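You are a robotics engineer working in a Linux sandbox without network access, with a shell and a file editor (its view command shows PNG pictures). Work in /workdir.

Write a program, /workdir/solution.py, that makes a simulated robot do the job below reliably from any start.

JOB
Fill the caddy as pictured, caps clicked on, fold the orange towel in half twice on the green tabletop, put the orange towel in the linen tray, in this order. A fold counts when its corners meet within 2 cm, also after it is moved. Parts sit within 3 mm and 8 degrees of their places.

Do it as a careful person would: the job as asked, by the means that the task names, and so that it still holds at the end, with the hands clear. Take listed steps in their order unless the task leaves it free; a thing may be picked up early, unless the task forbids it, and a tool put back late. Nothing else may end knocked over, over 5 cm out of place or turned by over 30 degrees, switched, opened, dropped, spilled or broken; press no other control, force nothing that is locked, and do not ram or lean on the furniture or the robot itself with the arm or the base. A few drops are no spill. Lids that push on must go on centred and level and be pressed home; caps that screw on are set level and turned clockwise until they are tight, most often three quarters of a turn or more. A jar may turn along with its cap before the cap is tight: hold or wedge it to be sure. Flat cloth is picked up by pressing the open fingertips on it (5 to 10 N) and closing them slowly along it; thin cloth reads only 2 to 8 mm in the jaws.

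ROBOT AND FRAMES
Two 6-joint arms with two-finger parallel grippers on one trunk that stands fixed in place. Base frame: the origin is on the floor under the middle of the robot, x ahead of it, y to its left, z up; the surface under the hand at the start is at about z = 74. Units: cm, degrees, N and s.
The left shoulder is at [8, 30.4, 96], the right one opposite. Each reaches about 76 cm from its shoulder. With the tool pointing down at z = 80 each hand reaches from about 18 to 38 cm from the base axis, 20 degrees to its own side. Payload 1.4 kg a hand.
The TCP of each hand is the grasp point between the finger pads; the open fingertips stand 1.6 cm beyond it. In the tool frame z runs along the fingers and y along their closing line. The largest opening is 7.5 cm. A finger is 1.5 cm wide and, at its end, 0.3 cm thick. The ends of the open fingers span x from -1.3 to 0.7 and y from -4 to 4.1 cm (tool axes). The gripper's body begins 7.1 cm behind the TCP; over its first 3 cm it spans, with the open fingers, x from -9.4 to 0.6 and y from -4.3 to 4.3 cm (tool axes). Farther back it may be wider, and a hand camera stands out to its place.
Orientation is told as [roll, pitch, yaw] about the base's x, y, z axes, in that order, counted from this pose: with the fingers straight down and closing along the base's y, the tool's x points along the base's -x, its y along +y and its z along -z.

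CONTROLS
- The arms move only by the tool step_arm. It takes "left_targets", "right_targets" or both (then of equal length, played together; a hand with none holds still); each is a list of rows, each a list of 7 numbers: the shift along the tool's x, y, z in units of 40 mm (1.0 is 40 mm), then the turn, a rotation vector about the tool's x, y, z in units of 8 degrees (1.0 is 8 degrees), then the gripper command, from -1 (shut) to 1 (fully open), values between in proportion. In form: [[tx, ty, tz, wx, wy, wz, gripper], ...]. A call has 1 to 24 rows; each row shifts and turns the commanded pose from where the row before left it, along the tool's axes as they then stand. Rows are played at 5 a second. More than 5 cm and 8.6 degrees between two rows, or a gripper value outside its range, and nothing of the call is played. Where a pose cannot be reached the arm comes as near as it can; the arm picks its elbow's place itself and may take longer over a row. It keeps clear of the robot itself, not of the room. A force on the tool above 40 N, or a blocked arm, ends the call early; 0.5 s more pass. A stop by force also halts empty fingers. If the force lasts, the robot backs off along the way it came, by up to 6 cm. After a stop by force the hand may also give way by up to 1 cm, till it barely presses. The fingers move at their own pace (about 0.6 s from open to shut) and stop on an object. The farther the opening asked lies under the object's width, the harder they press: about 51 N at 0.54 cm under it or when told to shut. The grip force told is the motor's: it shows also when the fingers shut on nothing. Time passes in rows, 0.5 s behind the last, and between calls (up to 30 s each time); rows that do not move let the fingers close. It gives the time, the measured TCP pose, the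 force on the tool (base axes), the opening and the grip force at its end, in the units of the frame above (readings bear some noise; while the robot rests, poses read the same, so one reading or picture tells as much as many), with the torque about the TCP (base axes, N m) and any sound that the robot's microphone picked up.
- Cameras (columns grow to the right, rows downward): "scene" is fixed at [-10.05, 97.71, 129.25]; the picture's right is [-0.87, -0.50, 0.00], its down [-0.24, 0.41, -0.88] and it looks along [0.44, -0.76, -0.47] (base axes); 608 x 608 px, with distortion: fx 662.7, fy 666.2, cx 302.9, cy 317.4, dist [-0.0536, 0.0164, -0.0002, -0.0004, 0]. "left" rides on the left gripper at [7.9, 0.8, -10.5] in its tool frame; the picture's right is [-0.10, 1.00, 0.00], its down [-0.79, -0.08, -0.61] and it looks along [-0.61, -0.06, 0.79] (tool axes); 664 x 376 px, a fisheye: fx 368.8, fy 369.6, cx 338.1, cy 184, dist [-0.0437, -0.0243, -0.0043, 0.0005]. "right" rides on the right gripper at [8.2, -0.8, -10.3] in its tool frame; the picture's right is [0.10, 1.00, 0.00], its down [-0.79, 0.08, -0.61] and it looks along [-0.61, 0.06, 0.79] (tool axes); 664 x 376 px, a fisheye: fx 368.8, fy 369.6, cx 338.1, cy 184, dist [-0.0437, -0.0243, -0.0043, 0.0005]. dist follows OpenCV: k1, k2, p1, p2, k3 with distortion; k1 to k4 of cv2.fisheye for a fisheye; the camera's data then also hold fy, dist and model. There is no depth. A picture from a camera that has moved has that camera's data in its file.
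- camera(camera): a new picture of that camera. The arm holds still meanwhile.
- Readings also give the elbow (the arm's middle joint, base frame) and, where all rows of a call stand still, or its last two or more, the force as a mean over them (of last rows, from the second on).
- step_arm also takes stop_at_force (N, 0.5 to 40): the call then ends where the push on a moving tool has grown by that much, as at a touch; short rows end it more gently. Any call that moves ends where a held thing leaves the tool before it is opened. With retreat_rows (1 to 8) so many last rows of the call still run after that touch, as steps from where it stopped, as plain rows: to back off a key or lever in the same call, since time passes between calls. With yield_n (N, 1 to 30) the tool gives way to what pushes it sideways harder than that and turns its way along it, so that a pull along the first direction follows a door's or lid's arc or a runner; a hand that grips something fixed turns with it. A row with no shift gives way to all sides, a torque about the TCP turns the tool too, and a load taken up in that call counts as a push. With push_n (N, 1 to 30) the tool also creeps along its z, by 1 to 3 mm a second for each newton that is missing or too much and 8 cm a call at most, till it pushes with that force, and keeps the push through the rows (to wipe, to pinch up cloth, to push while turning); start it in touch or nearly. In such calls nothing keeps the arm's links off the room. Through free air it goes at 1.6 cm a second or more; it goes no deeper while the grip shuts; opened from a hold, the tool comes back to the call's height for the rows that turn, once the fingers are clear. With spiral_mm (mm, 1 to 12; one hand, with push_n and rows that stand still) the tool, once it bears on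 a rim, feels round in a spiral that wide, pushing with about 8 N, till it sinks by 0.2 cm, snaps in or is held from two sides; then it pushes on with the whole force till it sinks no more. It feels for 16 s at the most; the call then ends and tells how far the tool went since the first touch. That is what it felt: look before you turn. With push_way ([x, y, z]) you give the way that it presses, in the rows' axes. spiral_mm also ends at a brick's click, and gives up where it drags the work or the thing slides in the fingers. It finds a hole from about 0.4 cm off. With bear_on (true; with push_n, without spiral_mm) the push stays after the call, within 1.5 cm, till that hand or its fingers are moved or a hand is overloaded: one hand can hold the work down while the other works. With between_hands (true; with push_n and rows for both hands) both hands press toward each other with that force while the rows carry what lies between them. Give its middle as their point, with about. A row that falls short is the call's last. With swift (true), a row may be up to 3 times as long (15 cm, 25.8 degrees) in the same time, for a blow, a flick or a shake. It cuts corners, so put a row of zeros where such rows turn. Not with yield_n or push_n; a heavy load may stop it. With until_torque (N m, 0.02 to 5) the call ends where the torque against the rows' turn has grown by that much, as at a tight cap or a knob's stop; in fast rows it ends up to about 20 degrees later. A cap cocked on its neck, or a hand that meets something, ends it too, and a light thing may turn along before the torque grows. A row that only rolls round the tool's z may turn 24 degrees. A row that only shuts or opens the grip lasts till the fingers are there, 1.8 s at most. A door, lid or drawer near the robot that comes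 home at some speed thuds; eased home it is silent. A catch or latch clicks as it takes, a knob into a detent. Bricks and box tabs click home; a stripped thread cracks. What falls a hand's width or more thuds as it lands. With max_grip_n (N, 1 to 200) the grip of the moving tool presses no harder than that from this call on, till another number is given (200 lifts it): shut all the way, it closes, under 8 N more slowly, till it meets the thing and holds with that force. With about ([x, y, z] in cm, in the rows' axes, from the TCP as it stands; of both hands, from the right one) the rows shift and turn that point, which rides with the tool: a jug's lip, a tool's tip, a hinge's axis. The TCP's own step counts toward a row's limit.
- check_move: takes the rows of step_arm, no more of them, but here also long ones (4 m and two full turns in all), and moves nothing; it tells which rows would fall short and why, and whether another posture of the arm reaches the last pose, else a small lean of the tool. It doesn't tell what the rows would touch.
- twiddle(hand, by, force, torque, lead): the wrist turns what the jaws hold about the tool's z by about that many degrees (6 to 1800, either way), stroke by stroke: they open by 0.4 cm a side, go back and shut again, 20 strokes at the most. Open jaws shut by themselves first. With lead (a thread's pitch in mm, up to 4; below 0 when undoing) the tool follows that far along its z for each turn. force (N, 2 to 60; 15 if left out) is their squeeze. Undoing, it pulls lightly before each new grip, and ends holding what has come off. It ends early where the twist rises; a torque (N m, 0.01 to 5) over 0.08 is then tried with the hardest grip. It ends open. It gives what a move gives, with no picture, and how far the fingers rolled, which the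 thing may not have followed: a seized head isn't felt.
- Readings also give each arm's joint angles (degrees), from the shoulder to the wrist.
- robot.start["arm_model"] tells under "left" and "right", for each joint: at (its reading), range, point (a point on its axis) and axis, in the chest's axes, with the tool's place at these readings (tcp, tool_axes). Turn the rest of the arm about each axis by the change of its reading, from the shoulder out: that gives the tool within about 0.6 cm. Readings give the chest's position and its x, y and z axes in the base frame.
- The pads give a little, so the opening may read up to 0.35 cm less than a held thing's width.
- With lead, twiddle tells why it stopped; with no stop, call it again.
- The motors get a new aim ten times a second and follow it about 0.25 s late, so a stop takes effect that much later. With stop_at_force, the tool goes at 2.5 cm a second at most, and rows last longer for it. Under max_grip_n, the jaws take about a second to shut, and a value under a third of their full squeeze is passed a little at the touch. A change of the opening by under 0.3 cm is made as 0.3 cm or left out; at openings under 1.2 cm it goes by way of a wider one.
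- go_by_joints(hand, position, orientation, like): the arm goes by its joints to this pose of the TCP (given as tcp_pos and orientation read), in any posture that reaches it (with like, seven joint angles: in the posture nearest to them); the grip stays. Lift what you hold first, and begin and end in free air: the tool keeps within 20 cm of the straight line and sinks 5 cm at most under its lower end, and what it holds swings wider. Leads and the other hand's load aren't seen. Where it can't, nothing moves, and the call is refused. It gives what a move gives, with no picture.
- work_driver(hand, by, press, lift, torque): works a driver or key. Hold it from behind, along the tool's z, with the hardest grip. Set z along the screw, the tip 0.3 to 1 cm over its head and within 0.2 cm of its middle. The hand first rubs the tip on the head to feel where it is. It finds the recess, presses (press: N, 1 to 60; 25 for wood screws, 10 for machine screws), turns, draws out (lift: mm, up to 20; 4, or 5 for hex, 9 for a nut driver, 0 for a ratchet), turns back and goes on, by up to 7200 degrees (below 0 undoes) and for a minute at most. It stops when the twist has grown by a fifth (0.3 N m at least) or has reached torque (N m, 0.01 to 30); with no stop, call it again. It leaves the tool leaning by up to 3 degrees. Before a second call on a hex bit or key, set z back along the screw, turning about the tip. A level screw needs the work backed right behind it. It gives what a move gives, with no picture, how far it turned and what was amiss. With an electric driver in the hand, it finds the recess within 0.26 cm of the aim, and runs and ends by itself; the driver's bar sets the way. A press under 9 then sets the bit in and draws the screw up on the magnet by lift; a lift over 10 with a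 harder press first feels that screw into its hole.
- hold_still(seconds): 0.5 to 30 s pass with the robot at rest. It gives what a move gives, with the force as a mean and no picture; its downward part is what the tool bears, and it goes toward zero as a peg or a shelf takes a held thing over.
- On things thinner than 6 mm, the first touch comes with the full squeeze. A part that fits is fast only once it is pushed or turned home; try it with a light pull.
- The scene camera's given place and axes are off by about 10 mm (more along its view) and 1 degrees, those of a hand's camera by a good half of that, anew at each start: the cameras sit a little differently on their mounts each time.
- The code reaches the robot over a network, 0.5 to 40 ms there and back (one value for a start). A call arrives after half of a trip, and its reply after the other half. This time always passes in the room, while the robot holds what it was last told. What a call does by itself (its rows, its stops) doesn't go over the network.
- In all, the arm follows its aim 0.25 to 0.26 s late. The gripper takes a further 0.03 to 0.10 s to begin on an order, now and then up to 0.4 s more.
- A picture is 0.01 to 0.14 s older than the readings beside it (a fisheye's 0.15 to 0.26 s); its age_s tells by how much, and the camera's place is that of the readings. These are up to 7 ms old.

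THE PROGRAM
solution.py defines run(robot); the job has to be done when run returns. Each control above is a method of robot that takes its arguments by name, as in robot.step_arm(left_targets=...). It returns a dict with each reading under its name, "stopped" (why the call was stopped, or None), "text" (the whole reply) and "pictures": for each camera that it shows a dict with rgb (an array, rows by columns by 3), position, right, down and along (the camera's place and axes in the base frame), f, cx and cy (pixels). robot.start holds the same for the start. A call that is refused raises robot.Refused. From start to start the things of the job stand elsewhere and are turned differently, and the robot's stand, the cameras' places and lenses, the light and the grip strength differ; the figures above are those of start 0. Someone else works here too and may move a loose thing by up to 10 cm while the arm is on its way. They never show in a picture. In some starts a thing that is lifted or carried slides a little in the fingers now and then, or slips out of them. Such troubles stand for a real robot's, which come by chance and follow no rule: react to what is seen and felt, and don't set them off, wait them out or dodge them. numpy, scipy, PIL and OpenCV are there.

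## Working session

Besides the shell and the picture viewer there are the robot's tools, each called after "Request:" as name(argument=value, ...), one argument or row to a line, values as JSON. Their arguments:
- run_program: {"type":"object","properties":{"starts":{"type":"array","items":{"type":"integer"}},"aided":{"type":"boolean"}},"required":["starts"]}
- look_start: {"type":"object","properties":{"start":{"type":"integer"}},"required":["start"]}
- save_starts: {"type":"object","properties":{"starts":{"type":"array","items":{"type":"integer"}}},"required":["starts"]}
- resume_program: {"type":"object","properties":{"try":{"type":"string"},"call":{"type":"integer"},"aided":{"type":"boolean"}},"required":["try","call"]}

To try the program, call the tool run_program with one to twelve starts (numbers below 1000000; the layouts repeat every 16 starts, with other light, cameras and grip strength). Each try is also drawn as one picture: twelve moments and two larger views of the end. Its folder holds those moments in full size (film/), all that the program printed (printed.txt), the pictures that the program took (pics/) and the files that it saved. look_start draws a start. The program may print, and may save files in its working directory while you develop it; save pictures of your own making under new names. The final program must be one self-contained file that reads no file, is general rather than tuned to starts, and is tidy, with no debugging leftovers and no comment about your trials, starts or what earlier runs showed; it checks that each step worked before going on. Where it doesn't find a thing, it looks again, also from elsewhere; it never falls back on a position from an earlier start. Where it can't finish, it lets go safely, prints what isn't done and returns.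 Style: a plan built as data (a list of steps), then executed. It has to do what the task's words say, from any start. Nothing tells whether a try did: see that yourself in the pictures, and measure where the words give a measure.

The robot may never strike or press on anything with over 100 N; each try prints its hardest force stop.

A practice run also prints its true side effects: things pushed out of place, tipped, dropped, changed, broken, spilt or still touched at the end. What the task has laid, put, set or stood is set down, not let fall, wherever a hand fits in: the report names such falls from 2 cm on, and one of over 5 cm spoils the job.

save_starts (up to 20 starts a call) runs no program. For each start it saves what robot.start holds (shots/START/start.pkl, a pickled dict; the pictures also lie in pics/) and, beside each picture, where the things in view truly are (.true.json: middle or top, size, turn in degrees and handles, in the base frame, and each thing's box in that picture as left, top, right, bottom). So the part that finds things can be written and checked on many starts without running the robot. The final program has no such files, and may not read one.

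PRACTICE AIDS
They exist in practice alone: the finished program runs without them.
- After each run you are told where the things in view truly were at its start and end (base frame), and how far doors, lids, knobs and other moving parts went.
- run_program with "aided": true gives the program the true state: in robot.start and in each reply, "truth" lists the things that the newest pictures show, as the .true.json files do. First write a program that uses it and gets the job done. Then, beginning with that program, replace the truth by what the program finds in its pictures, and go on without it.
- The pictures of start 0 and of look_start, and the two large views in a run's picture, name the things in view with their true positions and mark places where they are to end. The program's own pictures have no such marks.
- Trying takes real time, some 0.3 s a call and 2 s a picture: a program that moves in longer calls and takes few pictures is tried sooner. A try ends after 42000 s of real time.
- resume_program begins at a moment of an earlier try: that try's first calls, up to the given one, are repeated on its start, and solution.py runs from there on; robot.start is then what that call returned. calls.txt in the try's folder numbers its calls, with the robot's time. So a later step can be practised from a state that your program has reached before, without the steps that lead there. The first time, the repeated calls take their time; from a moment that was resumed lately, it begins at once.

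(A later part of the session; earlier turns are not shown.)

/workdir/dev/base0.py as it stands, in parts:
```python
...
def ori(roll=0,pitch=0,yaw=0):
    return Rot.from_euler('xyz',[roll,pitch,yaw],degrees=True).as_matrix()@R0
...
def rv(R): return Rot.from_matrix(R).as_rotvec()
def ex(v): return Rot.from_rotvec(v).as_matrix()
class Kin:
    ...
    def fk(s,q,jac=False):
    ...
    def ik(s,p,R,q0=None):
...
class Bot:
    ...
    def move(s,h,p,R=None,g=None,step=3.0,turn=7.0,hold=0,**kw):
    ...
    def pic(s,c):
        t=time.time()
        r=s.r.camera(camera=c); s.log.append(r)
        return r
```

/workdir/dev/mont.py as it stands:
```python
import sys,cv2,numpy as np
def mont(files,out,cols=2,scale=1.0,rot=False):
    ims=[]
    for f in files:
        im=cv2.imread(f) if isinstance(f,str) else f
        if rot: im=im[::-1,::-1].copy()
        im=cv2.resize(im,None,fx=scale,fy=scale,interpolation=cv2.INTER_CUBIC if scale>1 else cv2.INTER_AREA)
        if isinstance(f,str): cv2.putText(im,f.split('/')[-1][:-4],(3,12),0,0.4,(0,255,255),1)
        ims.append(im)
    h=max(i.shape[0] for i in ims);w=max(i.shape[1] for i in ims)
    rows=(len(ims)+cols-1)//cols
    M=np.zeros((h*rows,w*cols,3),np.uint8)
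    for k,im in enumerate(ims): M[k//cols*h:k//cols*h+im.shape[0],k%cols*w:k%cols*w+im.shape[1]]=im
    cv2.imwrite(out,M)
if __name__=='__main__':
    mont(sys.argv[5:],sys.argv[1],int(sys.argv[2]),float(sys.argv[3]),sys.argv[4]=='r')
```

```bash
cd /workdir; P=runs/004_start0/pics; head -c 2200 runs/004_start0/printed.txt; ls $P/*.png | xargs -n1 basename | tr '\n' ' '; python3 dev/mont.py v/a.png 2 1 r $(ls $P/*.png | grep -v scene | sed -n 3,12p)
```

```text
<class 'list'> [{'name': 'shampoo bottle', 'centre': [19.2, 56.8, 79.1], 'size': [3.8, 3.8, 10.2], 'yaw': -134.0, 'tilt': 0, 'foot_top_z': [74.0, 84.2]}, {'name': 'shower gel bottle', 'centre': [36.9, 20.3, 79.1], '
t=1.8 right cmd [ 42 -12  95] [ 0. 10.  0.] err [-2.58 -6.    2.24] [ 0.2 -7.3  0.6] F [-6.3, -2.4, -3.8] w 7.51 q [17.3, 31.1, 0.0, 67.1, 84.3, 89.0, 16.6] rt1.1 []
t=3.3 right cmd [ 44 -12  88] [ 0. 15.  0.] err [-3.52 -5.74  2.9 ] [-0.8 -4.3  0.5] F [-5.4, -0.9, -0.4] w 7.51 q [16.7, 42.7, 0.0, 64.9, 82.9, 87.8, 16.1] rt0.9 []
t=5.0 right cmd [40 -2 85] [ 0. 15.  0.] err [-2.7  -6.08  2.82] [-0.2 -4.9  0.5] F [-1.2, -2.1, 0.8] w 7.51 q [29.8, 44.9, 0.0, 67.9, 76.1, 85.2, 28.9] rt1.0 []
t=7.4 right cmd [ 48 -20  85] [ 0. 12.  0.] err [-3.24 -5.59  3.1 ] [ 0.2 -4.3  0.1] F [-6.6, -0.4, -1.6] w 7.51 q [5.5, 47.5, 0.0, 62.0, 78.2, 89.0, 5.4] rt1.4 []
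t=10.5 right cmd [ 40 -16  86] [ 0.  0. 70.] err [-3.11 -5.94  2.1 ] [-0.2 -2.9 -0.5] F [4.6, 1.2, -0.5] w 7.51 q [21.2, 17.5, 0.0, 107.1, 52.7, 91.2, -48.3] rt1.9 []
t=13.7 right cmd [ 40 -18  92] [0. 0. 0.] err [-3.8  -5.78  1.85] [-0.6 -2.8  1.1] F [3.8, 0.0, -1.6] w 7.51 q [10.8, 15.4, 0.0, 96.0, 65.9, 91.1, 9.7] rt1.8 []
t=16.8 left cmd [40 -2 92] [  0.   0. -40.] err [0.07 3.02 0.82] [-2.5 -2.5  4.1] F [-8.6, 6.8, -4.4] w 7.51 q [39.9, 52.4, 0.0, 40.0, 84.1, 89.7, 4.0] rt1.9 []
t=18.9 left cmd [40 -4 86] [  0.   0. -70.] err [-0.66  3.81  1.18] [-0.3 -0.   4.6] F [-0.8, 1.5, -0.6] w 7.51 q [44.1, 55.3, 0.0, 47.9, 76.4, 89.8, -21.2] rt1.2 []
t=20.4 left cmd [34  1 82] [  0.   0. -50.] err [-1.19  3.14  0.44] [0.5 0.6 3.1] F [3.8, -3.7, -0.4] w 7.51 q [44.2, 39.6, 0.0, 87.4, 53.8, 89.9, -2.6] rt0.9 []
t=21.9 left cmd [34  1 78] [  0.   0. -50.] err [-0.78  2.79  1.56] [-0.8 -0.7  3.2] F [0.2, -0.2, 1.5] w 3.81 q [44.2, 41.7, 0.0, 90.6, 46.6, 89.9, -2.6] rt0.9 []
STOPPED stopped in row 10 (left hand): the force on the tool changed by as much as was asked; the commanded pose now lies on the row's line, as far along as the tool got
t=24.7 left cmd [34  1 73] [  0.   0. -50.] err [-1.    2.82  2.58] [-0.7 -0.5  3.1] F [0.3, -0.1, 1.0] w 3.81 q [44.3, 46.2, 0.0, 92.9, 40.0, 89.9, -2.6] rt3.9 []
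t: 24.7
lef000_left.png 000_right.png 000_scene.png 002_right.png 004_right.png 007_right.png 009_right.png 012_right.png 014_right.png 017_left.png 019_left.png 021_left.png 027_left.png 028_scene.png 030_right.png 031_scene.png 034_right.png 035_scene.png 037_right.png 038_left.png 039_scene.png 
```

View /workdir/v/a.png

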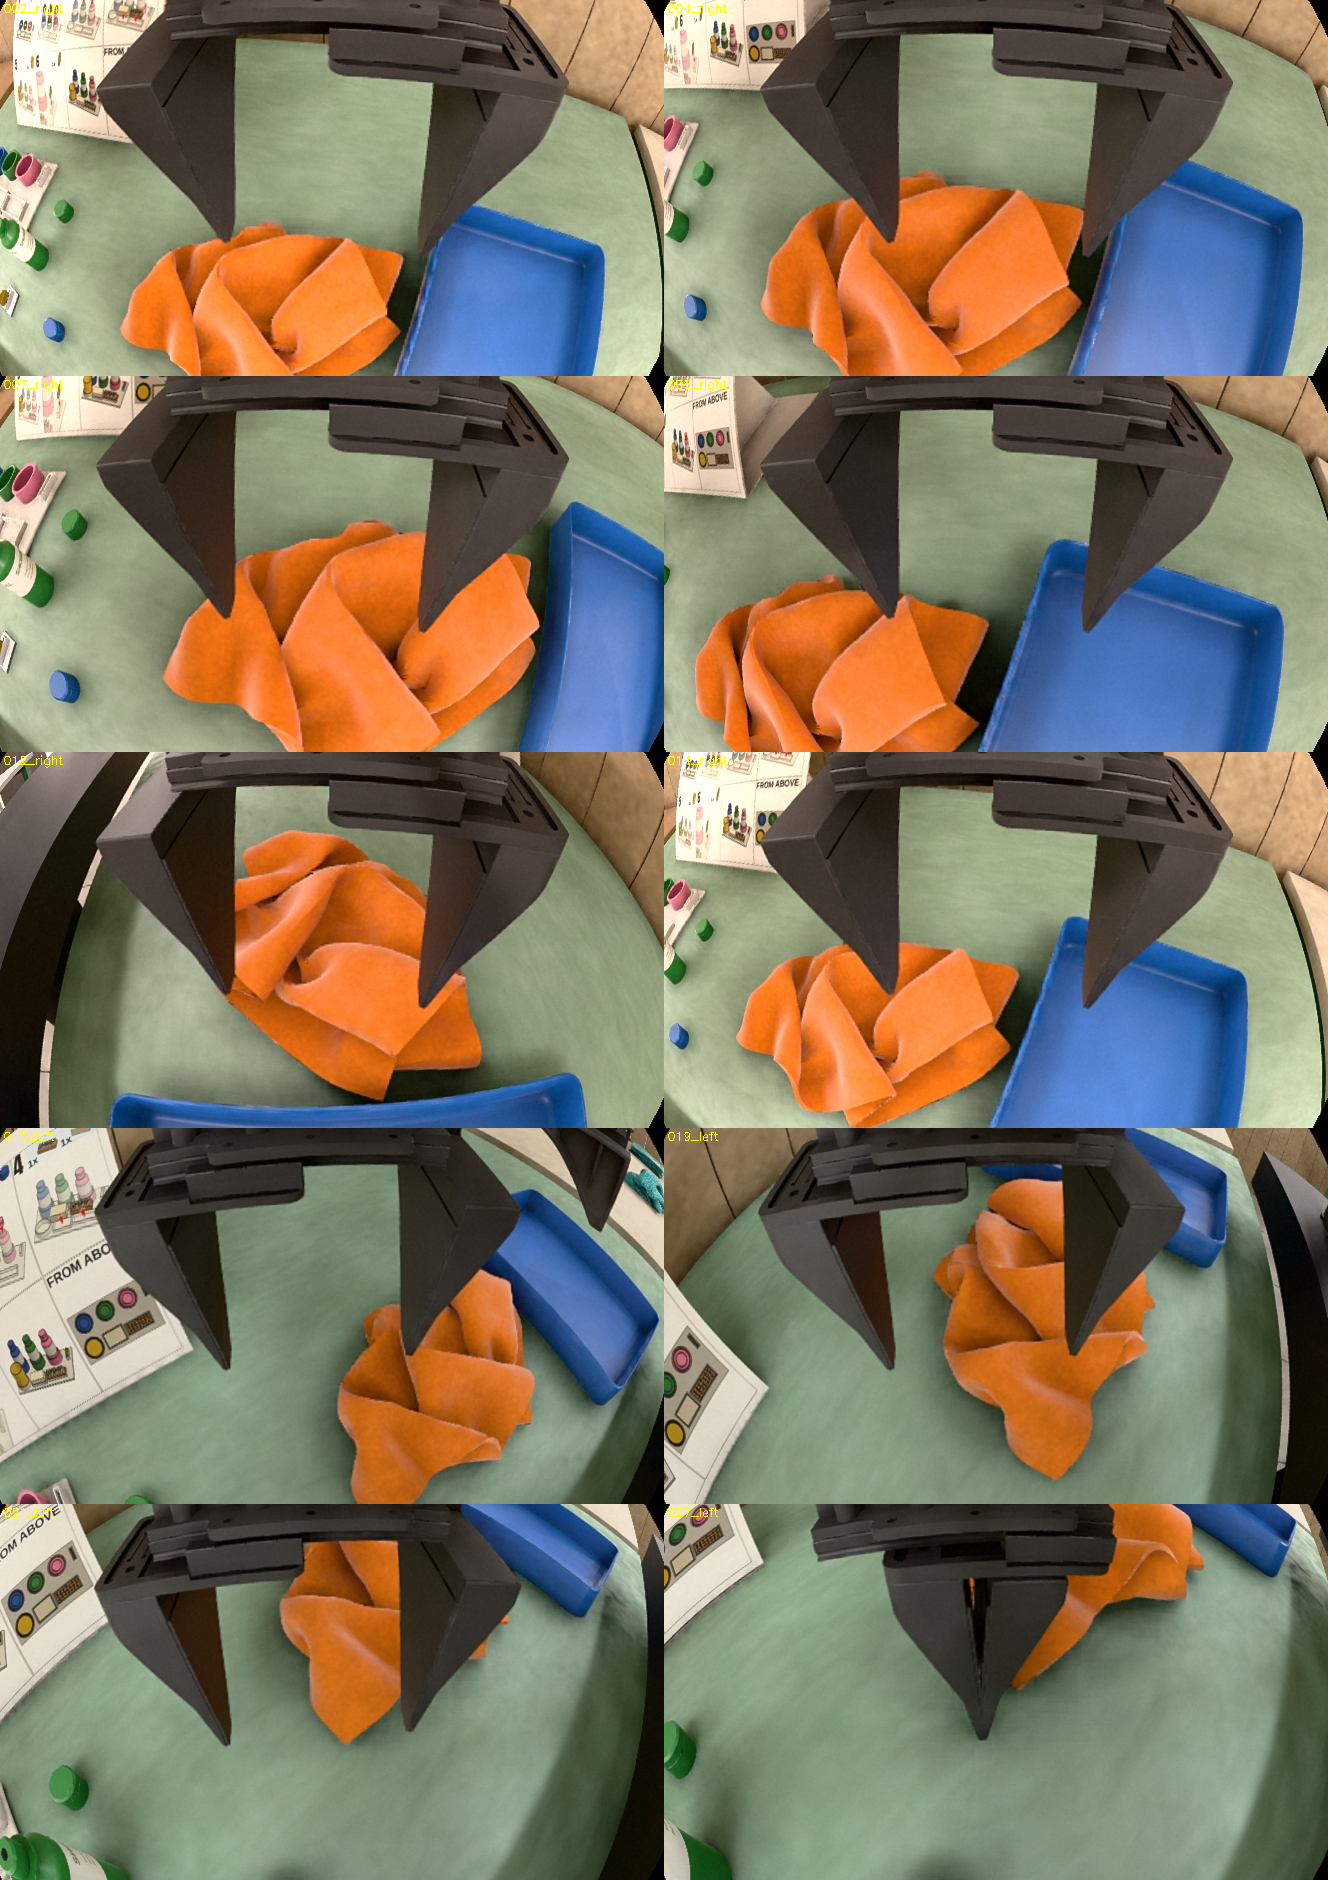

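```bash
cd /workdir && cat > dev/e3.py <<'E'
def run(robot):
    b=Bot(robot); k=Kin(robot.start['arm_model']['left'])
    rec=[]
    r=robot.check_move(left_targets=[[0,0,-1,0,0,0,1]]);print(r['text'],list(r.keys()))
    r=robot.check_move(left_targets=[[-10,0,-1,0,0,0,1]]);print(r['text'],list(r.keys()))
    rng=np.random.default_rng(0)
    p=[45,36,95];o=[0,-10,0]
    b.last=robot.go_by_joints(hand='left',position=p,orientation=o);print(b.last['text'][:400])
    b.cmd['left']=(np.array(p,float),ori(*o))
    def note(pic):
        d=dict(cmd=b.cmd['left'],read={a:v for a,v in b.last.items() if a not in('pictures','truth')})
        if pic: d['pic']=b.pic('left')['pictures']['left']
        rec.append(d)
    note(True)
    n=0
    while n<44:
        p=np.array([rng.uniform(25,60),rng.uniform(10,60),rng.uniform(91,103)])
        tgt=np.array([55,36,75.])+rng.normal(size=3)*[6,8,0]
        az=np.degrees(np.arctan2(tgt[1]-p[1],tgt[0]-p[0]+10))
        o=[rng.uniform(-12,12),rng.uniform(-25,8),np.clip(az+rng.uniform(-20,20),-70,70)]
        R=ori(*o)
        p0,Ra=b.cmd['left'];ok=True;q=None
        for f in np.linspace(0,1,8):
            q,e=k.ik(p0+(p-p0)*f,Ra@ex(rv(Ra.T@R)*f),q)
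            if e>0.05 or q[3]>84 or q[2]<15: ok=False
        if not ok or p[0]>56: continue
        b.move('left',p,R,hold=2);note(True);n+=1
    b.move('left',[50,36,94],ori(0,-15,0),hold=2)
    b.move('left',[56,36,88],ori(0,-15,0),hold=2);note(True)
    q0=k.ik(*b.cmd['left'])[0]
    for j in range(6):
        for d in (1,2,3,2.6,2.2,1.8,1.4,1,0,-1,-0.7,-0.4,0):
            q=q0.copy();q[j]+=d*(1 if j<3 else 2)
            b.move('left',*k.fk(q));note(d in(3,1.4,1,-1,0))
    pickle.dump((robot.start['arm_model'],rec),open('cal.pkl','wb'))
E
cat dev/base0.py dev/e3.py > solution.py
```

```text
(no output)
```

Request:
run_program(
  starts=[13],
)

```text
start 13: the program ran to its end; ended at 173 s after 215 calls; force stops 0; side effects: none; picture: runs/005_start13/film.png
truly, at the start (base frame, cm): shampoo bottle middle [37.0, 59.0, 79.1], turned 76.0 degrees; shower gel bottle middle [47.1, 9.5, 79.1], turned -134.0 degrees; conditioner bottle middle [37.0, 51.1, 79.1], turned -163.0 degrees; tooth mug middle [36.3, 10.5, 77.5], turned -70.0 degrees; guest soap middle [37.2, 33.3, 75.1], turned -106.0 degrees; small nail brush middle [45.2, 51.9, 75.2], turned -83.0 degrees; shower coin middle [38.3, 24.5, 75.8], turned -57.0 degrees; blue bottle cap middle [26.8, 36.3, 75.0], turned -127.0 degrees; green bottle cap middle [29.9, 29.5, 75.0], turned 172.0 degrees; pink bottle cap middle [33.9, 45.2, 75.0], turned -31.0 degrees; orange towel middle [49.5, -11.0, 76.0], its own corners [[45.7, -6.5, 74.2], [60.5, -13.2, 74.3], [57.0, -21.7, 74.6], [37.1, -4.6, 74.3]], 26% lying open; green tabletop top [57.0, -1.0, 74.0], turned 90.0 degrees; kit basket top [43.4, -33.0, 74.4], turned -92.0 degrees; token holder middle [38.5, 24.6, 74.7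], turned -57.0 degrees; shower caddy middle [55.0, 36.5, 75.7], turned -90.0 degrees; linen tray middle [43.4, -33.0, 76.2], turned -92.0 degrees
truly, at the end (base frame, cm): shampoo bottle middle [37.0, 59.0, 79.1], turned 76.0 degrees; shower gel bottle middle [47.1, 9.5, 79.1], turned -134.0 degrees; conditioner bottle middle [37.0, 51.1, 79.1], turned -163.0 degrees; tooth mug middle [36.3, 10.5, 77.5], turned -70.0 degrees; guest soap middle [37.2, 33.3, 75.1], turned -106.0 degrees; small nail brush middle [45.2, 51.9, 75.2], turned -83.0 degrees; shower coin middle [38.3, 24.5, 75.8], turned -57.0 degrees; blue bottle cap middle [26.8, 36.3, 75.0], turned -127.0 degrees; green bottle cap middle [29.9, 29.5, 75.0], turned 172.0 degrees; pink bottle cap middle [33.9, 45.2, 75.0], turned -31.0 degrees; orange towel middle [49.5, -11.0, 76.0], its own corners [[45.7, -6.5, 74.2], [60.5, -13.2, 74.3], [57.0, -21.7, 74.6], [37.1, -4.6, 74.3]], 26% lying open; green tabletop top [57.0, -1.0, 74.0], turned 90.0 degrees; kit basket top [43.4, -33.0, 74.4], turned -92.0 degrees; shower caddy middle [55.0, 36.5, 75.7], turned -90.0 degrees; leaflet middle [75.6, 29.1, 87.3], turned -81.0 degrees; token holder middle [38.5, 24.6, 74.7], turned -57.0 degrees
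] w 7.5 q [-6.9, 53.3, 0.0, 49.5, 62.4, 87.5, -6.5] rt0.4 []
t=162.5 left cmd [56. 36. 88.] [  0. -15.  -0.] err [-0.06 -0.01 -0.17] [-0.   0.1  0.1] F [0.3, 1.5, -0.6] w 7.5 q [-6.8, 53.3, 0.0, 49.5, 62.4, 88.3, -6.5] rt0.4 []
t=163.2 left cmd [56.   35.85 88.  ] [ -0.5 -15.    2.1] err [-0.07  0.05 -0.18] [ 0.1  0.2 -0.1] F [-5.6, -0.6, -0.9] w 7.5 q [-6.9, 53.4, 0.0, 49.5, 62.4, 88.4, -4.8] rt0.5 []
t=164.0 left cmd [56.01 35.69 88.  ] [ -1.1 -15.    4.1] err [-0.03  0.04 -0.27] [ 0.2  0.1 -0.2] F [-2.0, 0.0, -0.3] w 7.5 q [-6.8, 53.3, 0.0, 49.8, 62.1, 88.4, -2.8] rt0.5 []
t=165.0 left cmd [56.02 35.54 88.01] [ -1.6 -14.9   6.2] err [-0.07  0.11 -0.3 ] [ 0.2  0.1 -0.1] F [-8.5, -0.7, -1.8] w 7.5 q [-6.9, 53.3, 0.0, 49.8, 62.1, 88.4, -0.8] rt0.5 []
t=165.8 left cmd [56.02 35.6  88.  ] [ -1.4 -14.9   5.4] err [-0.11  0.04 -0.11] [0.2 0.3 0.4] F [-7.4, -1.8, -1.6] w 7.5 q [-6.8, 53.4, 0.0, 49.3, 62.7, 88.5, -1.1] rt0.4 []
t=166.5 left cmd [56.01 35.66 88.  ] [ -1.2 -15.    4.6] err [-0.    0.02 -0.21] [ 0.2 -0.   0.5] F [-2.8, -0.4, -0.1] w 7.5 q [-6.8, 53.3, 0.0, 49.6, 62.1, 88.5, -1.7] rt0.5 []
t=167.2 left cmd [56.01 35.72 88.  ] [ -1.  -15.    3.7] err [-0.07  0.02 -0.11] [0.1 0.2 0.8] F [-5.5, 0.1, -1.4] w 7.5 q [-6.8, 53.4, 0.0, 49.3, 62.6, 88.6, -2.3] rt0.8 []
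t=168.0 left cmd [56.   35.78 88.  ] [ -0.7 -15.    2.9] err [-0.05  0.05  0.03] [0.1 0.2 0.5] F [-5.0, -0.4, -0.6] w 7.5 q [-6.9, 53.4, 0.0, 48.8, 63.0, 88.5, -3.4] rt0.5 []
t=168.8 left cmd [56.   35.85 88.  ] [ -0.5 -15.    2.1] err [-0.05  0.02  0.02] [0.2 0.2 0.6] F [-8.0, 0.0, -1.2] w 7.5 q [-6.8, 53.4, 0.0, 48.9, 63.0, 88.6, -4.1] rt0.5 []
t=169.6 left cmd [56. 36. 88.] [  0. -15.  -0.] err [ 0.01  0.09 -0.08] [0.2 0.  0.5] F [2.4, -0.4, 0.4] w 7.5 q [-6.9, 53.4, 0.0, 49.2, 62.5, 88.5, -6.2] rt0.5 []
t=170.3 left cmd [56.   36.15 88.  ] [  0.5 -15.   -2.1] err [-0.07  0.06 -0.11] [0.2 0.2 0.5] F [-9.9, -1.4, -2.0] w 7.5 q [-6.9, 53.4, 0.0, 49.1, 62.7, 88.5, -8.2] rt0.5 []
t=171.1 left cmd [56.   36.11 88.  ] [  0.4 -15.   -1.4] err [-0.07  0.09 -0.09] [ 0.3  0.2 -0.1] F [-2.8, -0.2, -1.1] w 7.5 q [-6.9, 53.4, 0.0, 49.2, 62.7, 88.5, -8.1] rt0.5 []
t=172.0 left cmd [56.   36.06 88.  ] [  0.2 -15.   -0.8] err [-0.06  0.09 -0.07] [ 0.4  0.2 -0.1] F [-1.5, -0.2, -0.8] w 7.5 q [-6.8, 53.4, 0.0, 49.2, 62.7, 88.6, -7.6] rt0.5 []
t=172.7 left cmd [56. 36. 88.] [  0. -15.  -0.] err [-0.05  0.08 -0.1 ] [ 0.4  0.2 -0.1] F [-0.3, 0.4, -0.5] w 7.5 q [-6.8, 53.4, 0.0, 49.2, 62.7, 88.6, -6.8] rt0.5 []
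```

```bash
cd /workdir; head -c 900 runs/005_start13/printed.txt; echo; cat > dev/a1.py <<'E'
import sys; sys.path.insert(0,'dev')
from base0 import *
np.set_printoptions(suppress=True,linewidth=200,precision=2)
am,rec=pickle.load(open('runs/005_start13/cal.pkl','rb'))
k=Kin(am['left'])
qp=None
for i,d in enumerate(rec):
    r=d['read'];qr=np.array(r['left_joint angles'])[k.idx]
    qc=k.ik(*d['cmd'],qr)[0]
    p,R=k.fk(qr)
    if i<14 or 46<=i<100 : print(i,'dq',(qc-qp).round(1) if qp is not None else '','lag',(qc-qr).round(1),'fk-read',(p-r['left_tcp_pos']).round(2) if i<14 else '')
    qp=qc
E
python3 dev/a1.py
```

```text
every row is in reach ['stopped', 'text', 'every row is in reach', 'pictures']
left hand would fall short: row 1 (row 1: joint 4 at its end (1 is at the shoulder); short by 25.9 cm and 0.0 degrees; no clear posture reaches the last pose from here) ['stopped', 'text', 'left hand would fall short', 'pictures']
t: 1.1
left_tcp_pos: [44.75, 35.89, 95.25]
left_orientation: [0.4, -10.1, 0.2]
left_force: [-8.3, -1.3, -2.4]
left_ft_torque: [0.04, -0.05, 0.05]
left_width: 7.5
left_gripper_force: 0.0
left_joint angles: [-8.2, 27.2, 0.0, 76.1, 66.7, 89.0, -7.9]
left_elbow: [19.9, 32.02, 119.5]
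right_tcp_pos: [27.1, -2.33, 95.87]
right_orientation: [0.6, 0.2, 0.4]
right_force: [-1.2, -1.2, -0.1]
right_ft_torque: 
t=3.1 left cmd [47.29 23.49 91.49] [ 2.6 -0.9 25.9] err [0.03 0.1  0.37] [-0.4 -0.5 -0.3] F [-6.8, 1.2, -1.2] w 7.5 q [6.5, 44.0, 0.0, 57.6, 78.5, 92.3, 32.2] rt1.1 []
t=5.1 left cmd [35.49
0 dq  lag [-0.2  0.8 -0.6 -0.1 -0.5 -0.4] fk-read [-0.02  0.01  0.  ]
1 dq [ 15.2  16.5 -18.   11.9   4.1  41. ] lag [ 0.3  0.5 -0.1  0.   0.4  0.5] fk-read [ 0.    0.01 -0.02]
2 dq [ -7.9 -38.7  55.3 -28.1   3.8 -15. ] lag [-0.3 -0.9  0.7 -0.5  0.1 -0.3] fk-read [ 0.02  0.04 -0.02]
3 dq [ 22.9  -0.5 -10.6   3.9  -2.1   2.1] lag [ 0.3  0.6 -0.7  0.5 -0.4  0.2] fk-read [0.02 0.01 0.04]
4 dq [-20.4  18.3 -28.7  18.3  -6.3  35. ] lag [-0.3  0.7 -0.7  0.3 -0.5  0.2] fk-read [ 0.   -0.03  0.02]
5 dq [-35.7   9.4  -9.6  -4.    4.4 -92.6] lag [-0.1  0.9 -0.7 -0.5  0.  -0.5] fk-read [-0.04  0.02  0.02]
6 dq [ 27.6 -24.4  26.6 -11.2  -0.5  17.4] lag [ 0.2 -1.   0.9 -0.7  0.3  0.1] fk-read [-0.02  0.03 -0.01]
7 dq [-26.5 -12.7  16.4   9.5  -1.7 -15.7] lag [-0.4 -0.4  0.4  0.5 -0.3 -0.5] fk-read [-0.02  0.02 -0.  ]
8 dq [-13.2   9.3   5.1 -12.5 -14.5 -28.3] lag [-0.3  0.7  0.3 -0.3 -0.4 -0.4] fk-read [ 0.01  0.03 -0.01]
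9 dq [ 51.3  20.9 -43.2  14.3  14.9 106.2] lag [ 0.2  0.4 -0.1  0.1  0.3  0.6] fk-read [-0.02 -0.01  0.01]
10 dq [ 12.6  -7.8  16.1 -12.8  13.4 -13. ] lag [ 0.2 -1.   0.7 -0.5  0.1 -0.4] fk-read [ 0.    0.04 -0.03]
11 dq [-27.5 -41.2  33.7   5.5 -12.5 -38.4] lag [-0.3 -0.2  0.4  0.7 -0.5 -0.4] fk-read [ 0.   -0.04 -0.03]
12 dq [  5.7  66.1 -82.8  16.6   8.9  55.9] lag [ 0.2  0.8 -0.5  0.  -0.2  0.2] fk-read [ 0.    0.02 -0.05]
13 dq [ -2.6  -8.4  33.2 -10.4 -11.6 -48.9] lag [-0.3 -0.8  0.5 -0.4 -0.4 -0.4] fk-read [ 0.03  0.01 -0.01]
46 dq [ 1. -0.  0. -0.  0.  0.] lag [ 0.1  0.5 -0.  -0.6 -0.4 -0. ] fk-read 
47 dq [ 1. -0.  0. -0. -0.  0.] lag [ 0.2  0.4 -0.  -0.6 -0.4 -0. ] fk-read 
48 dq [ 1. -0.  0. -0.  0. -0.] lag [ 0.1  0.4 -0.  -0.5 -0.4 -0. ] fk-read 
49 dq [-0.4 -0.   0.  -0.  -0.   0. ] lag [-0.   0.5 -0.  -0.4 -0.4 -0. ] fk-read 
50 dq [-0.4 -0.   0.  -0.  -0.   0. ] lag [-0.3  0.5 -0.1 -0.1 -0.4 -0. ] fk-read 
51 dq [-0.4  0.  -0.   0.   0.  -0. ] lag [-0.2  0.4 -0.  -0.2 -0.3 -0. ] fk-read 
52 dq [-0.4 -0.   0.  -0.   0.  -0. ] lag [-0.2  0.4 -0.1 -0.2 -0.4 -0. ] fk-read 
53 dq [-0.4 -0.   0.  -0.   0.   0. ] lag [-0.2  0.4 -0.1 -0.2 -0.4 -0. ] fk-read 
54 dq [-1. -0.  0. -0.  0. -0.] lag [-0.2  0.4 -0.1 -0.2 -0.4 -0. ] fk-read 
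55 dq [-1. -0.  0. -0. -0.  0.] lag [-0.3  0.4 -0.6  0.4 -0.4 -0. ] fk-read 
56 dq [ 0.3  0.  -0.   0.   0.   0. ] lag [-0.1  0.4 -0.3  0.1 -0.4 -0. ] fk-read 
57 dq [ 0.3  0.  -0.   0.   0.   0. ] lag [-0.   0.3 -0.  -0.1 -0.4 -0. ] fk-read 
58 dq [ 0.4 -0.   0.  -0.   0.   0. ] lag [ 0.3  0.4  0.1 -0.2 -0.4 -0. ] fk-read 
59 dq [-0.  1. -0.  0. -0. -0.] lag [ 0.2  1.3 -0.4  0.3 -0.4 -0. ] fk-read 
60 dq [ 0.  1.  0. -0.  0.  0.] lag [ 0.2  1.3 -0.7  0.3 -0.4 -0. ] fk-read 
61 dq [ 0.   1.   0.1 -0.   0.   0. ] lag [ 0.2  0.9 -0.6  0.2 -0.4 -0. ] fk-read 
62 dq [ 0.  -0.4 -0.   0.  -0.  -0. ] lag [ 0.2  0.5 -0.6  0.2 -0.4 -0. ] fk-read 
63 dq [ 0.  -0.4 -0.   0.  -0.  -0. ] lag [ 0.2  0.1 -0.3 -0.  -0.4 -0.1] fk-read 
64 dq [-0.  -0.4  0.  -0.   0.  -0. ] lag [ 0.1 -0.2 -0.3  0.3 -0.5 -0.1] fk-read 
65 dq [ 0.  -0.4  0.  -0.  -0.  -0. ] lag [ 0.2 -0.6 -0.4  0.3 -0.4 -0.1] fk-read 
66 dq [-0.  -0.4 -0.   0.  -0.  -0. ] lag [ 0.1 -0.9 -0.2  0.1 -0.4 -0. ] fk-read 
67 dq [-0. -1. -0.  0. -0.  0.] lag [ 0.1 -0.9 -0.5  0.4 -0.4 -0.1] fk-read 
68 dq [-0. -1. -0.  0. -0.  0.] lag [ 0.1 -0.7 -0.6  0.4 -0.3 -0.1] fk-read 
69 dq [ 0.   0.3  0.  -0.   0.  -0. ] lag [ 0.2 -0.7 -0.4 -0.  -0.3 -0.1] fk-read 
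70 dq [ 0.   0.3 -0.   0.   0.  -0. ] lag [ 0.1 -0.4 -0.4 -0.  -0.5 -0.1] fk-read 
71 dq [-0.   0.4  0.  -0.  -0.   0. ] lag [ 0.2  0.  -0.4  0.3 -0.4 -0.1] fk-read 
72 dq [-0.  0.  1.  0. -0.  0.] lag [ 0.1  0.2  0.3  0.1 -0.5 -0.1] fk-read 
73 dq [-0.  0.  1.  0. -0. -0.] lag [ 0.1  0.1  0.5 -0.  -0.4 -0.1] fk-read 
74 dq [ 0. -0.  1. -0.  0. -0.] lag [ 0.1  0.2  0.2  0.1 -0.4 -0.1] fk-read 
75 dq [ 0.   0.  -0.4  0.   0.  -0. ] lag [ 0.1  0.1  0.  -0.3 -0.4 -0.1] fk-read 
76 dq [ 0.  -0.  -0.4 -0.   0.  -0. ] lag [ 0.1  0.  -0.3 -0.  -0.5 -0.1] fk-read 
77 dq [-0.  -0.  -0.4 -0.  -0.   0. ] lag [ 0.1  0.1 -0.6  0.1 -0.3 -0.1] fk-read 
78 dq [ 0.  -0.  -0.4 -0.   0.   0. ] lag [ 0.1  0.1 -0.7  0.3 -0.4 -0.1] fk-read 
79 dq [-0.   0.  -0.5  0.  -0.   0. ] lag [ 0.1  0.2  0.3 -0.2 -0.4 -0.1] fk-read 
80 dq [ 0. -0. -1. -0.  0. -0.] lag [ 0.1  0.  -0.4 -0.2 -0.4 -0.1] fk-read 
81 dq [ 0.  0. -1.  0.  0. -0.] lag [ 0.1 -0.  -0.2 -0.4 -0.4 -0.1] fk-read 
82 dq [-0.   0.   0.3 -0.  -0.   0. ] lag [ 0.1  0.1  0.  -0.2 -0.4 -0.1] fk-read 
83 dq [ 0.  -0.   0.3 -0.   0.   0. ] lag [ 0.1  0.  -0.4  0.3 -0.4 -0.1] fk-read 
84 dq [ 0.  -0.   0.4 -0.  -0.  -0. ] lag [ 0.2  0.  -0.8  0.3 -0.4 -0.1] fk-read 
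85 dq [-0.  0. -0.  2.  0.  0.] lag [ 0.1  0.  -0.5  0.4 -0.4 -0.1] fk-read 
86 dq [-0.  0. -0.  2. -0.  0.] lag [ 0.1  0.  -0.3  0.4 -0.4 -0.1] fk-read 
87 dq [-0. -0.  0.  2. -0. -0.] lag [ 0.2  0.  -0.3  0.6 -0.3 -0.1] fk-read 
88 dq [ 0.   0.  -0.  -0.8  0.  -0. ] lag [ 0.1  0.1 -0.2 -0.3 -0.4 -0.1] fk-read 
89 dq [-0.   0.  -0.  -0.8 -0.   0. ] lag [ 0.1  0.1 -0.1 -0.5 -0.3 -0.1] fk-read 
90 dq [-0.  -0.   0.  -0.8 -0.   0. ] lag [ 0.1  0.  -0.2 -0.2 -0.3 -0.1] fk-read 
91 dq [ 0.   0.  -0.  -0.8  0.  -0. ] lag [ 0.1  0.1 -0.3 -0.5 -0.3 -0.1] fk-read 
92 dq [-0.   0.  -0.  -0.8 -0.   0. ] lag [ 0.1  0.1 -0.1 -0.5 -0.3 -0.1] fk-read 
93 dq [ 0. -0.  0. -2. -0.  0.] lag [ 0.2  0.1 -0.2 -0.4 -0.3 -0.1] fk-read 
94 dq [ 0.  0. -0. -2.  0. -0.] lag [ 0.2 -0.  -0.1 -0.6 -0.3 -0.1] fk-read 
95 dq [-0.  -0.   0.   0.6  0.   0. ] lag [ 0.1  0.1 -0.  -0.  -0.4 -0.1] fk-read 
96 dq [-0.  -0.   0.   0.6 -0.   0. ] lag [ 0.1  0.  -0.2  0.5 -0.3 -0.1] fk-read 
97 dq [-0.  -0.   0.   0.8  0.   0. ] lag [ 0.1  0.  -0.2  0.6 -0.4 -0.1] fk-read 
98 dq [ 0.  0. -0.  0.  2. -0.] lag [ 0.1 -0.  -0.1 -0.2  0.  -0.1] fk-read 
99 dq [ 0. -0.  0. -0.  2. -0.] lag [ 0.1  0.  -0.4  0.3 -0.1 -0.1] fk-read 
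```

```bash
cd /workdir; cat > dev/sfm.py <<'E'
import sys; sys.path.insert(0,'dev')
from base0 import *
from scipy.optimize import least_squares
from scipy.sparse import lil_matrix
np.set_printoptions(suppress=True,linewidth=200,precision=2)
def camR(p): return Rot.from_matrix(np.array([p['right'],p['down'],p['along']]).T).as_matrix()
def proj(p,Xc):
    r=np.hypot(Xc[:,0],Xc[:,1]);th=np.arctan2(r,Xc[:,2]);k=p['dist'];t2=th*th
    d=th*(1+t2*(k[0]+t2*(k[1]+t2*(k[2]+t2*k[3]))))/np.maximum(r,1e-9)
    return np.c_[p['cx']+p['f']*d*Xc[:,0],p['cy']+p['fy']*d*Xc[:,1]]
def rays(p,uv):
    x=(uv[:,0]-p['cx'])/p['f'];y=(uv[:,1]-p['cy'])/p['fy'];d=np.hypot(x,y);th=d.copy();k=p['dist']
    for _ in range(20):
        t2=th*th;th=d/(1+t2*(k[0]+t2*(k[1]+t2*(k[2]+t2*k[3]))));th=np.minimum(th,1.3)
    s=np.sin(th)/np.maximum(d,1e-9)
    return np.c_[x*s,y*s,np.cos(th)]
def build(pics):
    st=np.array([cv2.cvtColor(p['rgb'],cv2.COLOR_RGB2GRAY) for p in pics])
    mask=(np.percentile(st,90,axis=0)>75).astype(np.uint8);mask=cv2.erode(mask,np.ones((9,9)))*255
    sift=cv2.SIFT_create(1500,contrastThreshold=0.02,enable_precise_upscale=True)
    F=[]
    for p,g in zip(pics,st):
        kp,de=sift.detectAndCompute(g,mask);uv=np.array([k.pt for k in kp]);F.append((uv,de,rays(p,uv)))
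    par={}
    def find(a):
        while par.setdefault(a,a)!=a: a=par[a]
        return a
    bf=cv2.BFMatcher()
    for i in range(len(pics)):
        for j in range(i):
            m=[a for a,b in bf.knnMatch(F[i][1],F[j][1],k=2) if a.distance<0.7*b.distance]
            if len(m)<15: continue
            a=np.array([x.queryIdx for x in m]);b=np.array([x.trainIdx for x in m])
            ra,rb=F[i][2][a],F[j][2][b]
            E,inl=cv2.findEssentialMat(ra[:,:2]/ra[:,2:],rb[:,:2]/rb[:,2:],np.eye(3),cv2.RANSAC,0.999,0.002)
            if inl is None or inl.sum()<15: continue
            for x,y in zip(a[inl.ravel()>0],b[inl.ravel()>0]): par[find((i,x))]=find((j,y))
    tr={}
    for a in list(par): tr.setdefault(find(a),[]).append(a)
    obs=[];X=[]
    for t in tr.values():
        if len(t)<4 or len({a for a,_ in t})<len(t): continue
        A=np.zeros((3,3));B=np.zeros(3)
        for i,x in t:
            d=camR(pics[i])@F[i][2][x];M=np.eye(3)-np.outer(d,d);A+=M;B+=M@pics[i]['position']
        if np.linalg.eigvalsh(A)[0]<0.05: continue
        P=np.linalg.solve(A,B)
        if P[0]<15 or P[0]>120 or P[2]<60: continue
        for i,x in t: obs.append((i,len(X),*F[i][0][x]))
        X.append(P)
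    return np.array(obs),np.array(X)
def ba(pics,obs,X,it=30):
    n=len(pics);Rs=np.array([camR(p) for p in pics]);ts=np.array([p['position'] for p in pics]);t0=ts.copy();Rs0=Rs.copy()
    ci=obs[:,0].astype(int);pi=obs[:,1].astype(int);uv=obs[:,2:];X=X.copy()
    for k in range(it):
        Xc=np.einsum('nji,nj->ni',Rs[ci],X[pi]-ts[ci]);u=proj(pics[0],Xc);r=uv-u
        D=np.stack([(proj(pics[0],Xc+1e-4*e)-u)/1e-4 for e in np.eye(3)],2)
        Jx=D@Rs[ci].transpose(0,2,1);d=X[pi]-ts[ci]
        Jc=np.concatenate([-Jx,np.cross(Jx,d[:,None,:])],2)
        e=np.linalg.norm(r,axis=1);c=max(0.7,20*0.7**k);w=1/(1+(e/c)**2)/0.3**2
        U=np.zeros((n,6,6));V=np.zeros((len(X),3,3))+1e-3*np.eye(3);gc=np.zeros((n,6));gx=np.zeros((len(X),3));W=np.zeros((len(X),n,6,3))
        np.add.at(U,ci,np.einsum('n,nai,naj->nij',w,Jc,Jc));np.add.at(V,pi,np.einsum('n,nai,naj->nij',w,Jx,Jx))
        np.add.at(gc,ci,np.einsum('n,nai,na->ni',w,Jc,r));np.add.at(gx,pi,np.einsum('n,nai,na->ni',w,Jx,r))
        W[pi,ci]=np.einsum('n,nai,naj->nij',w,Jc,Jx);W=W.reshape(len(X),n*6,3)
        pr=np.array([1,1,1,100,100,100.]);U+=np.diag(pr);gc+=pr*np.c_[t0-ts,Rot.from_matrix(Rs0@Rs.transpose(0,2,1)).as_rotvec()]
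        Vi=np.linalg.inv(V);Y=W@Vi
        S=-Y.transpose(1,0,2).reshape(n*6,-1)@W.transpose(1,0,2).reshape(n*6,-1).T
        for i in range(n): S[6*i:6*i+6,6*i:6*i+6]+=U[i]
        dc=np.linalg.solve(S,gc.ravel()-np.einsum('pij,pj->i',Y,gx))
        X+=np.einsum('pij,pj->pi',Vi,gx-np.einsum('pij,i->pj',W,dc));dc=dc.reshape(n,6)
        ts=ts+dc[:,:3];Rs=Rot.from_rotvec(dc[:,3:]).as_matrix()@Rs
    print('median err',np.median(e),'inl',(e<1.5).mean(),len(e),np.bincount(ci[e<1.5]))
    return Rs,ts,X
if __name__=='__main__':
    am,rec=pickle.load(open(sys.argv[1],'rb'))
    rec=[d for d in rec if 'pic' in d];pics=[d['pic'] for d in rec]
    obs,X=build(pics);Rs,ts,X=ba(pics,obs,X)
    pickle.dump((obs,Rs,ts,X),open(sys.argv[1]+'.sfm','wb'))
    for i in range(0,len(pics),4): print(i,(ts[i]-pics[i]['position']),np.degrees(rv(Rs[i]@camR(pics[i]).T)))
E
time python3 dev/sfm.py runs/005_start13/cal.pkl
```

```text
median err 0.3960768834563519 inl 0.8236733785738124 8989 [ 63  57  87  91 173  32 170  50  38 173 132 129 143  45  39  84  18  39  55   2 100 102 114 107  59  91  33  86  32   9  50  90 133 121 148 128 107  45  42 142  49 167 144 107  72  87  60  45  75
  76  79  84  79  82  76  77  70  86  70  94  92  82  80  82  97  79  87  79  66  77  80  99  97  81  90  90  86  90  98  81  84  70  86  76  81  86  86  84]
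0 [-0.01 -0.43 -0.08] [ 0.6  -0.44 -0.3 ]
4 [ 0.12 -0.08  0.02] [ 0.62 -0.12 -0.37]
8 [ 0.7  -0.02  0.33] [ 0.78 -0.36 -0.61]
12 [-0.07 -0.13 -0.1 ] [0.44 0.11 0.03]
16 [ 0.6  -0.1  -0.08] [ 0.69 -1.23 -0.35]
20 [ 0.07 -0.04  0.11] [ 0.29 -0.16 -0.11]
24 [0.4  0.06 0.09] [ 0.07 -0.11 -0.07]
28 [ 0.68 -0.42  0.29] [ 0.3  -0.27 -0.25]
32 [0.19 0.04 0.12] [ 0.32 -0.01 -0.14]
36 [0.44 0.16 0.13] [ 0.36 -0.64  0.01]
40 [0.65 0.05 0.57] [-0.01 -0.23 -0.04]
44 [ 0.61 -0.16 -0.1 ] [ 0.7  -0.73 -0.45]
48 [-0.12 -0.3  -0.03] [ 0.71 -0.55 -0.2 ]
52 [-0.37 -0.17 -0.34] [ 0.8  -1.23  0.34]
56 [-0.19 -0.09 -0.09] [ 0.58 -0.26  0.14]
60 [ 0.02 -0.    0.02] [ 0.53 -0.32  0.  ]
64 [-0.12  0.01 -0.02] [ 0.48 -0.39  0.01]
68 [ 0.03 -0.07 -0.04] [ 0.64 -0.47 -0.1 ]
72 [-0.16 -0.07  0.  ] [ 0.67 -0.45  0.07]
76 [-0.12 -0.08 -0.19] [ 0.64 -0.66 -0.02]
80 [-0.13 -0.1   0.02] [ 0.57 -0.37  0.13]
84 [-0.16 -0.08 -0.09] [ 0.44 -0.61  0.14]
real	2m0.504s
user	2m19.862s
sys	0m1.416s
```

```bash
cd /workdir; cat > dev/a2.py <<'E'
import sys; sys.path.insert(0,'dev')
from sfm import *
from mont import mont
am,rec=pickle.load(open('runs/005_start13/cal.pkl','rb'))
rec=[d for d in rec if 'pic' in d];pics=[d['pic'] for d in rec]
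obs,Rs,ts,X=pickle.load(open('runs/005_start13/cal.pkl.sfm','rb'))
# nozzle holes / caps by truth
T={'blueb':[37,59,84.2],'greenb':[47.1,9.5,84.2],'pinkb':[37,51.1,84.2],'soap':[37.2,33.3,76.2]}
ims=[]
for i in [0,1,4,6,9,10,11,12,20,22,23,27]:
    p=pics[i];xs=np.arange(64,46,-0.05);ys=np.arange(50,23,-0.05)
    G=np.stack(np.meshgrid(xs,ys,indexing='ij'),-1).reshape(-1,2);G=np.c_[G,np.full(len(G),74.4)]
    u=proj(p,(G-ts[i])@Rs[i]).reshape(len(xs),len(ys),2).astype(np.float32)
    im=cv2.remap(p['rgb'][...,::-1].copy(),u[...,0],u[...,1],cv2.INTER_CUBIC)
    cv2.rectangle(im,(int((50-47.3)*20),int((64-61.2)*20)),(int((50-25.7)*20),int((64-48.8)*20)),(0,0,255),1)
    cv2.putText(im,str(i),(3,14),0,.5,(0,255,255))
    ims.append(im)
mont(ims,'v/a.png',3,0.8)
E
python3 dev/a2.py
```

```text
(no output)
```

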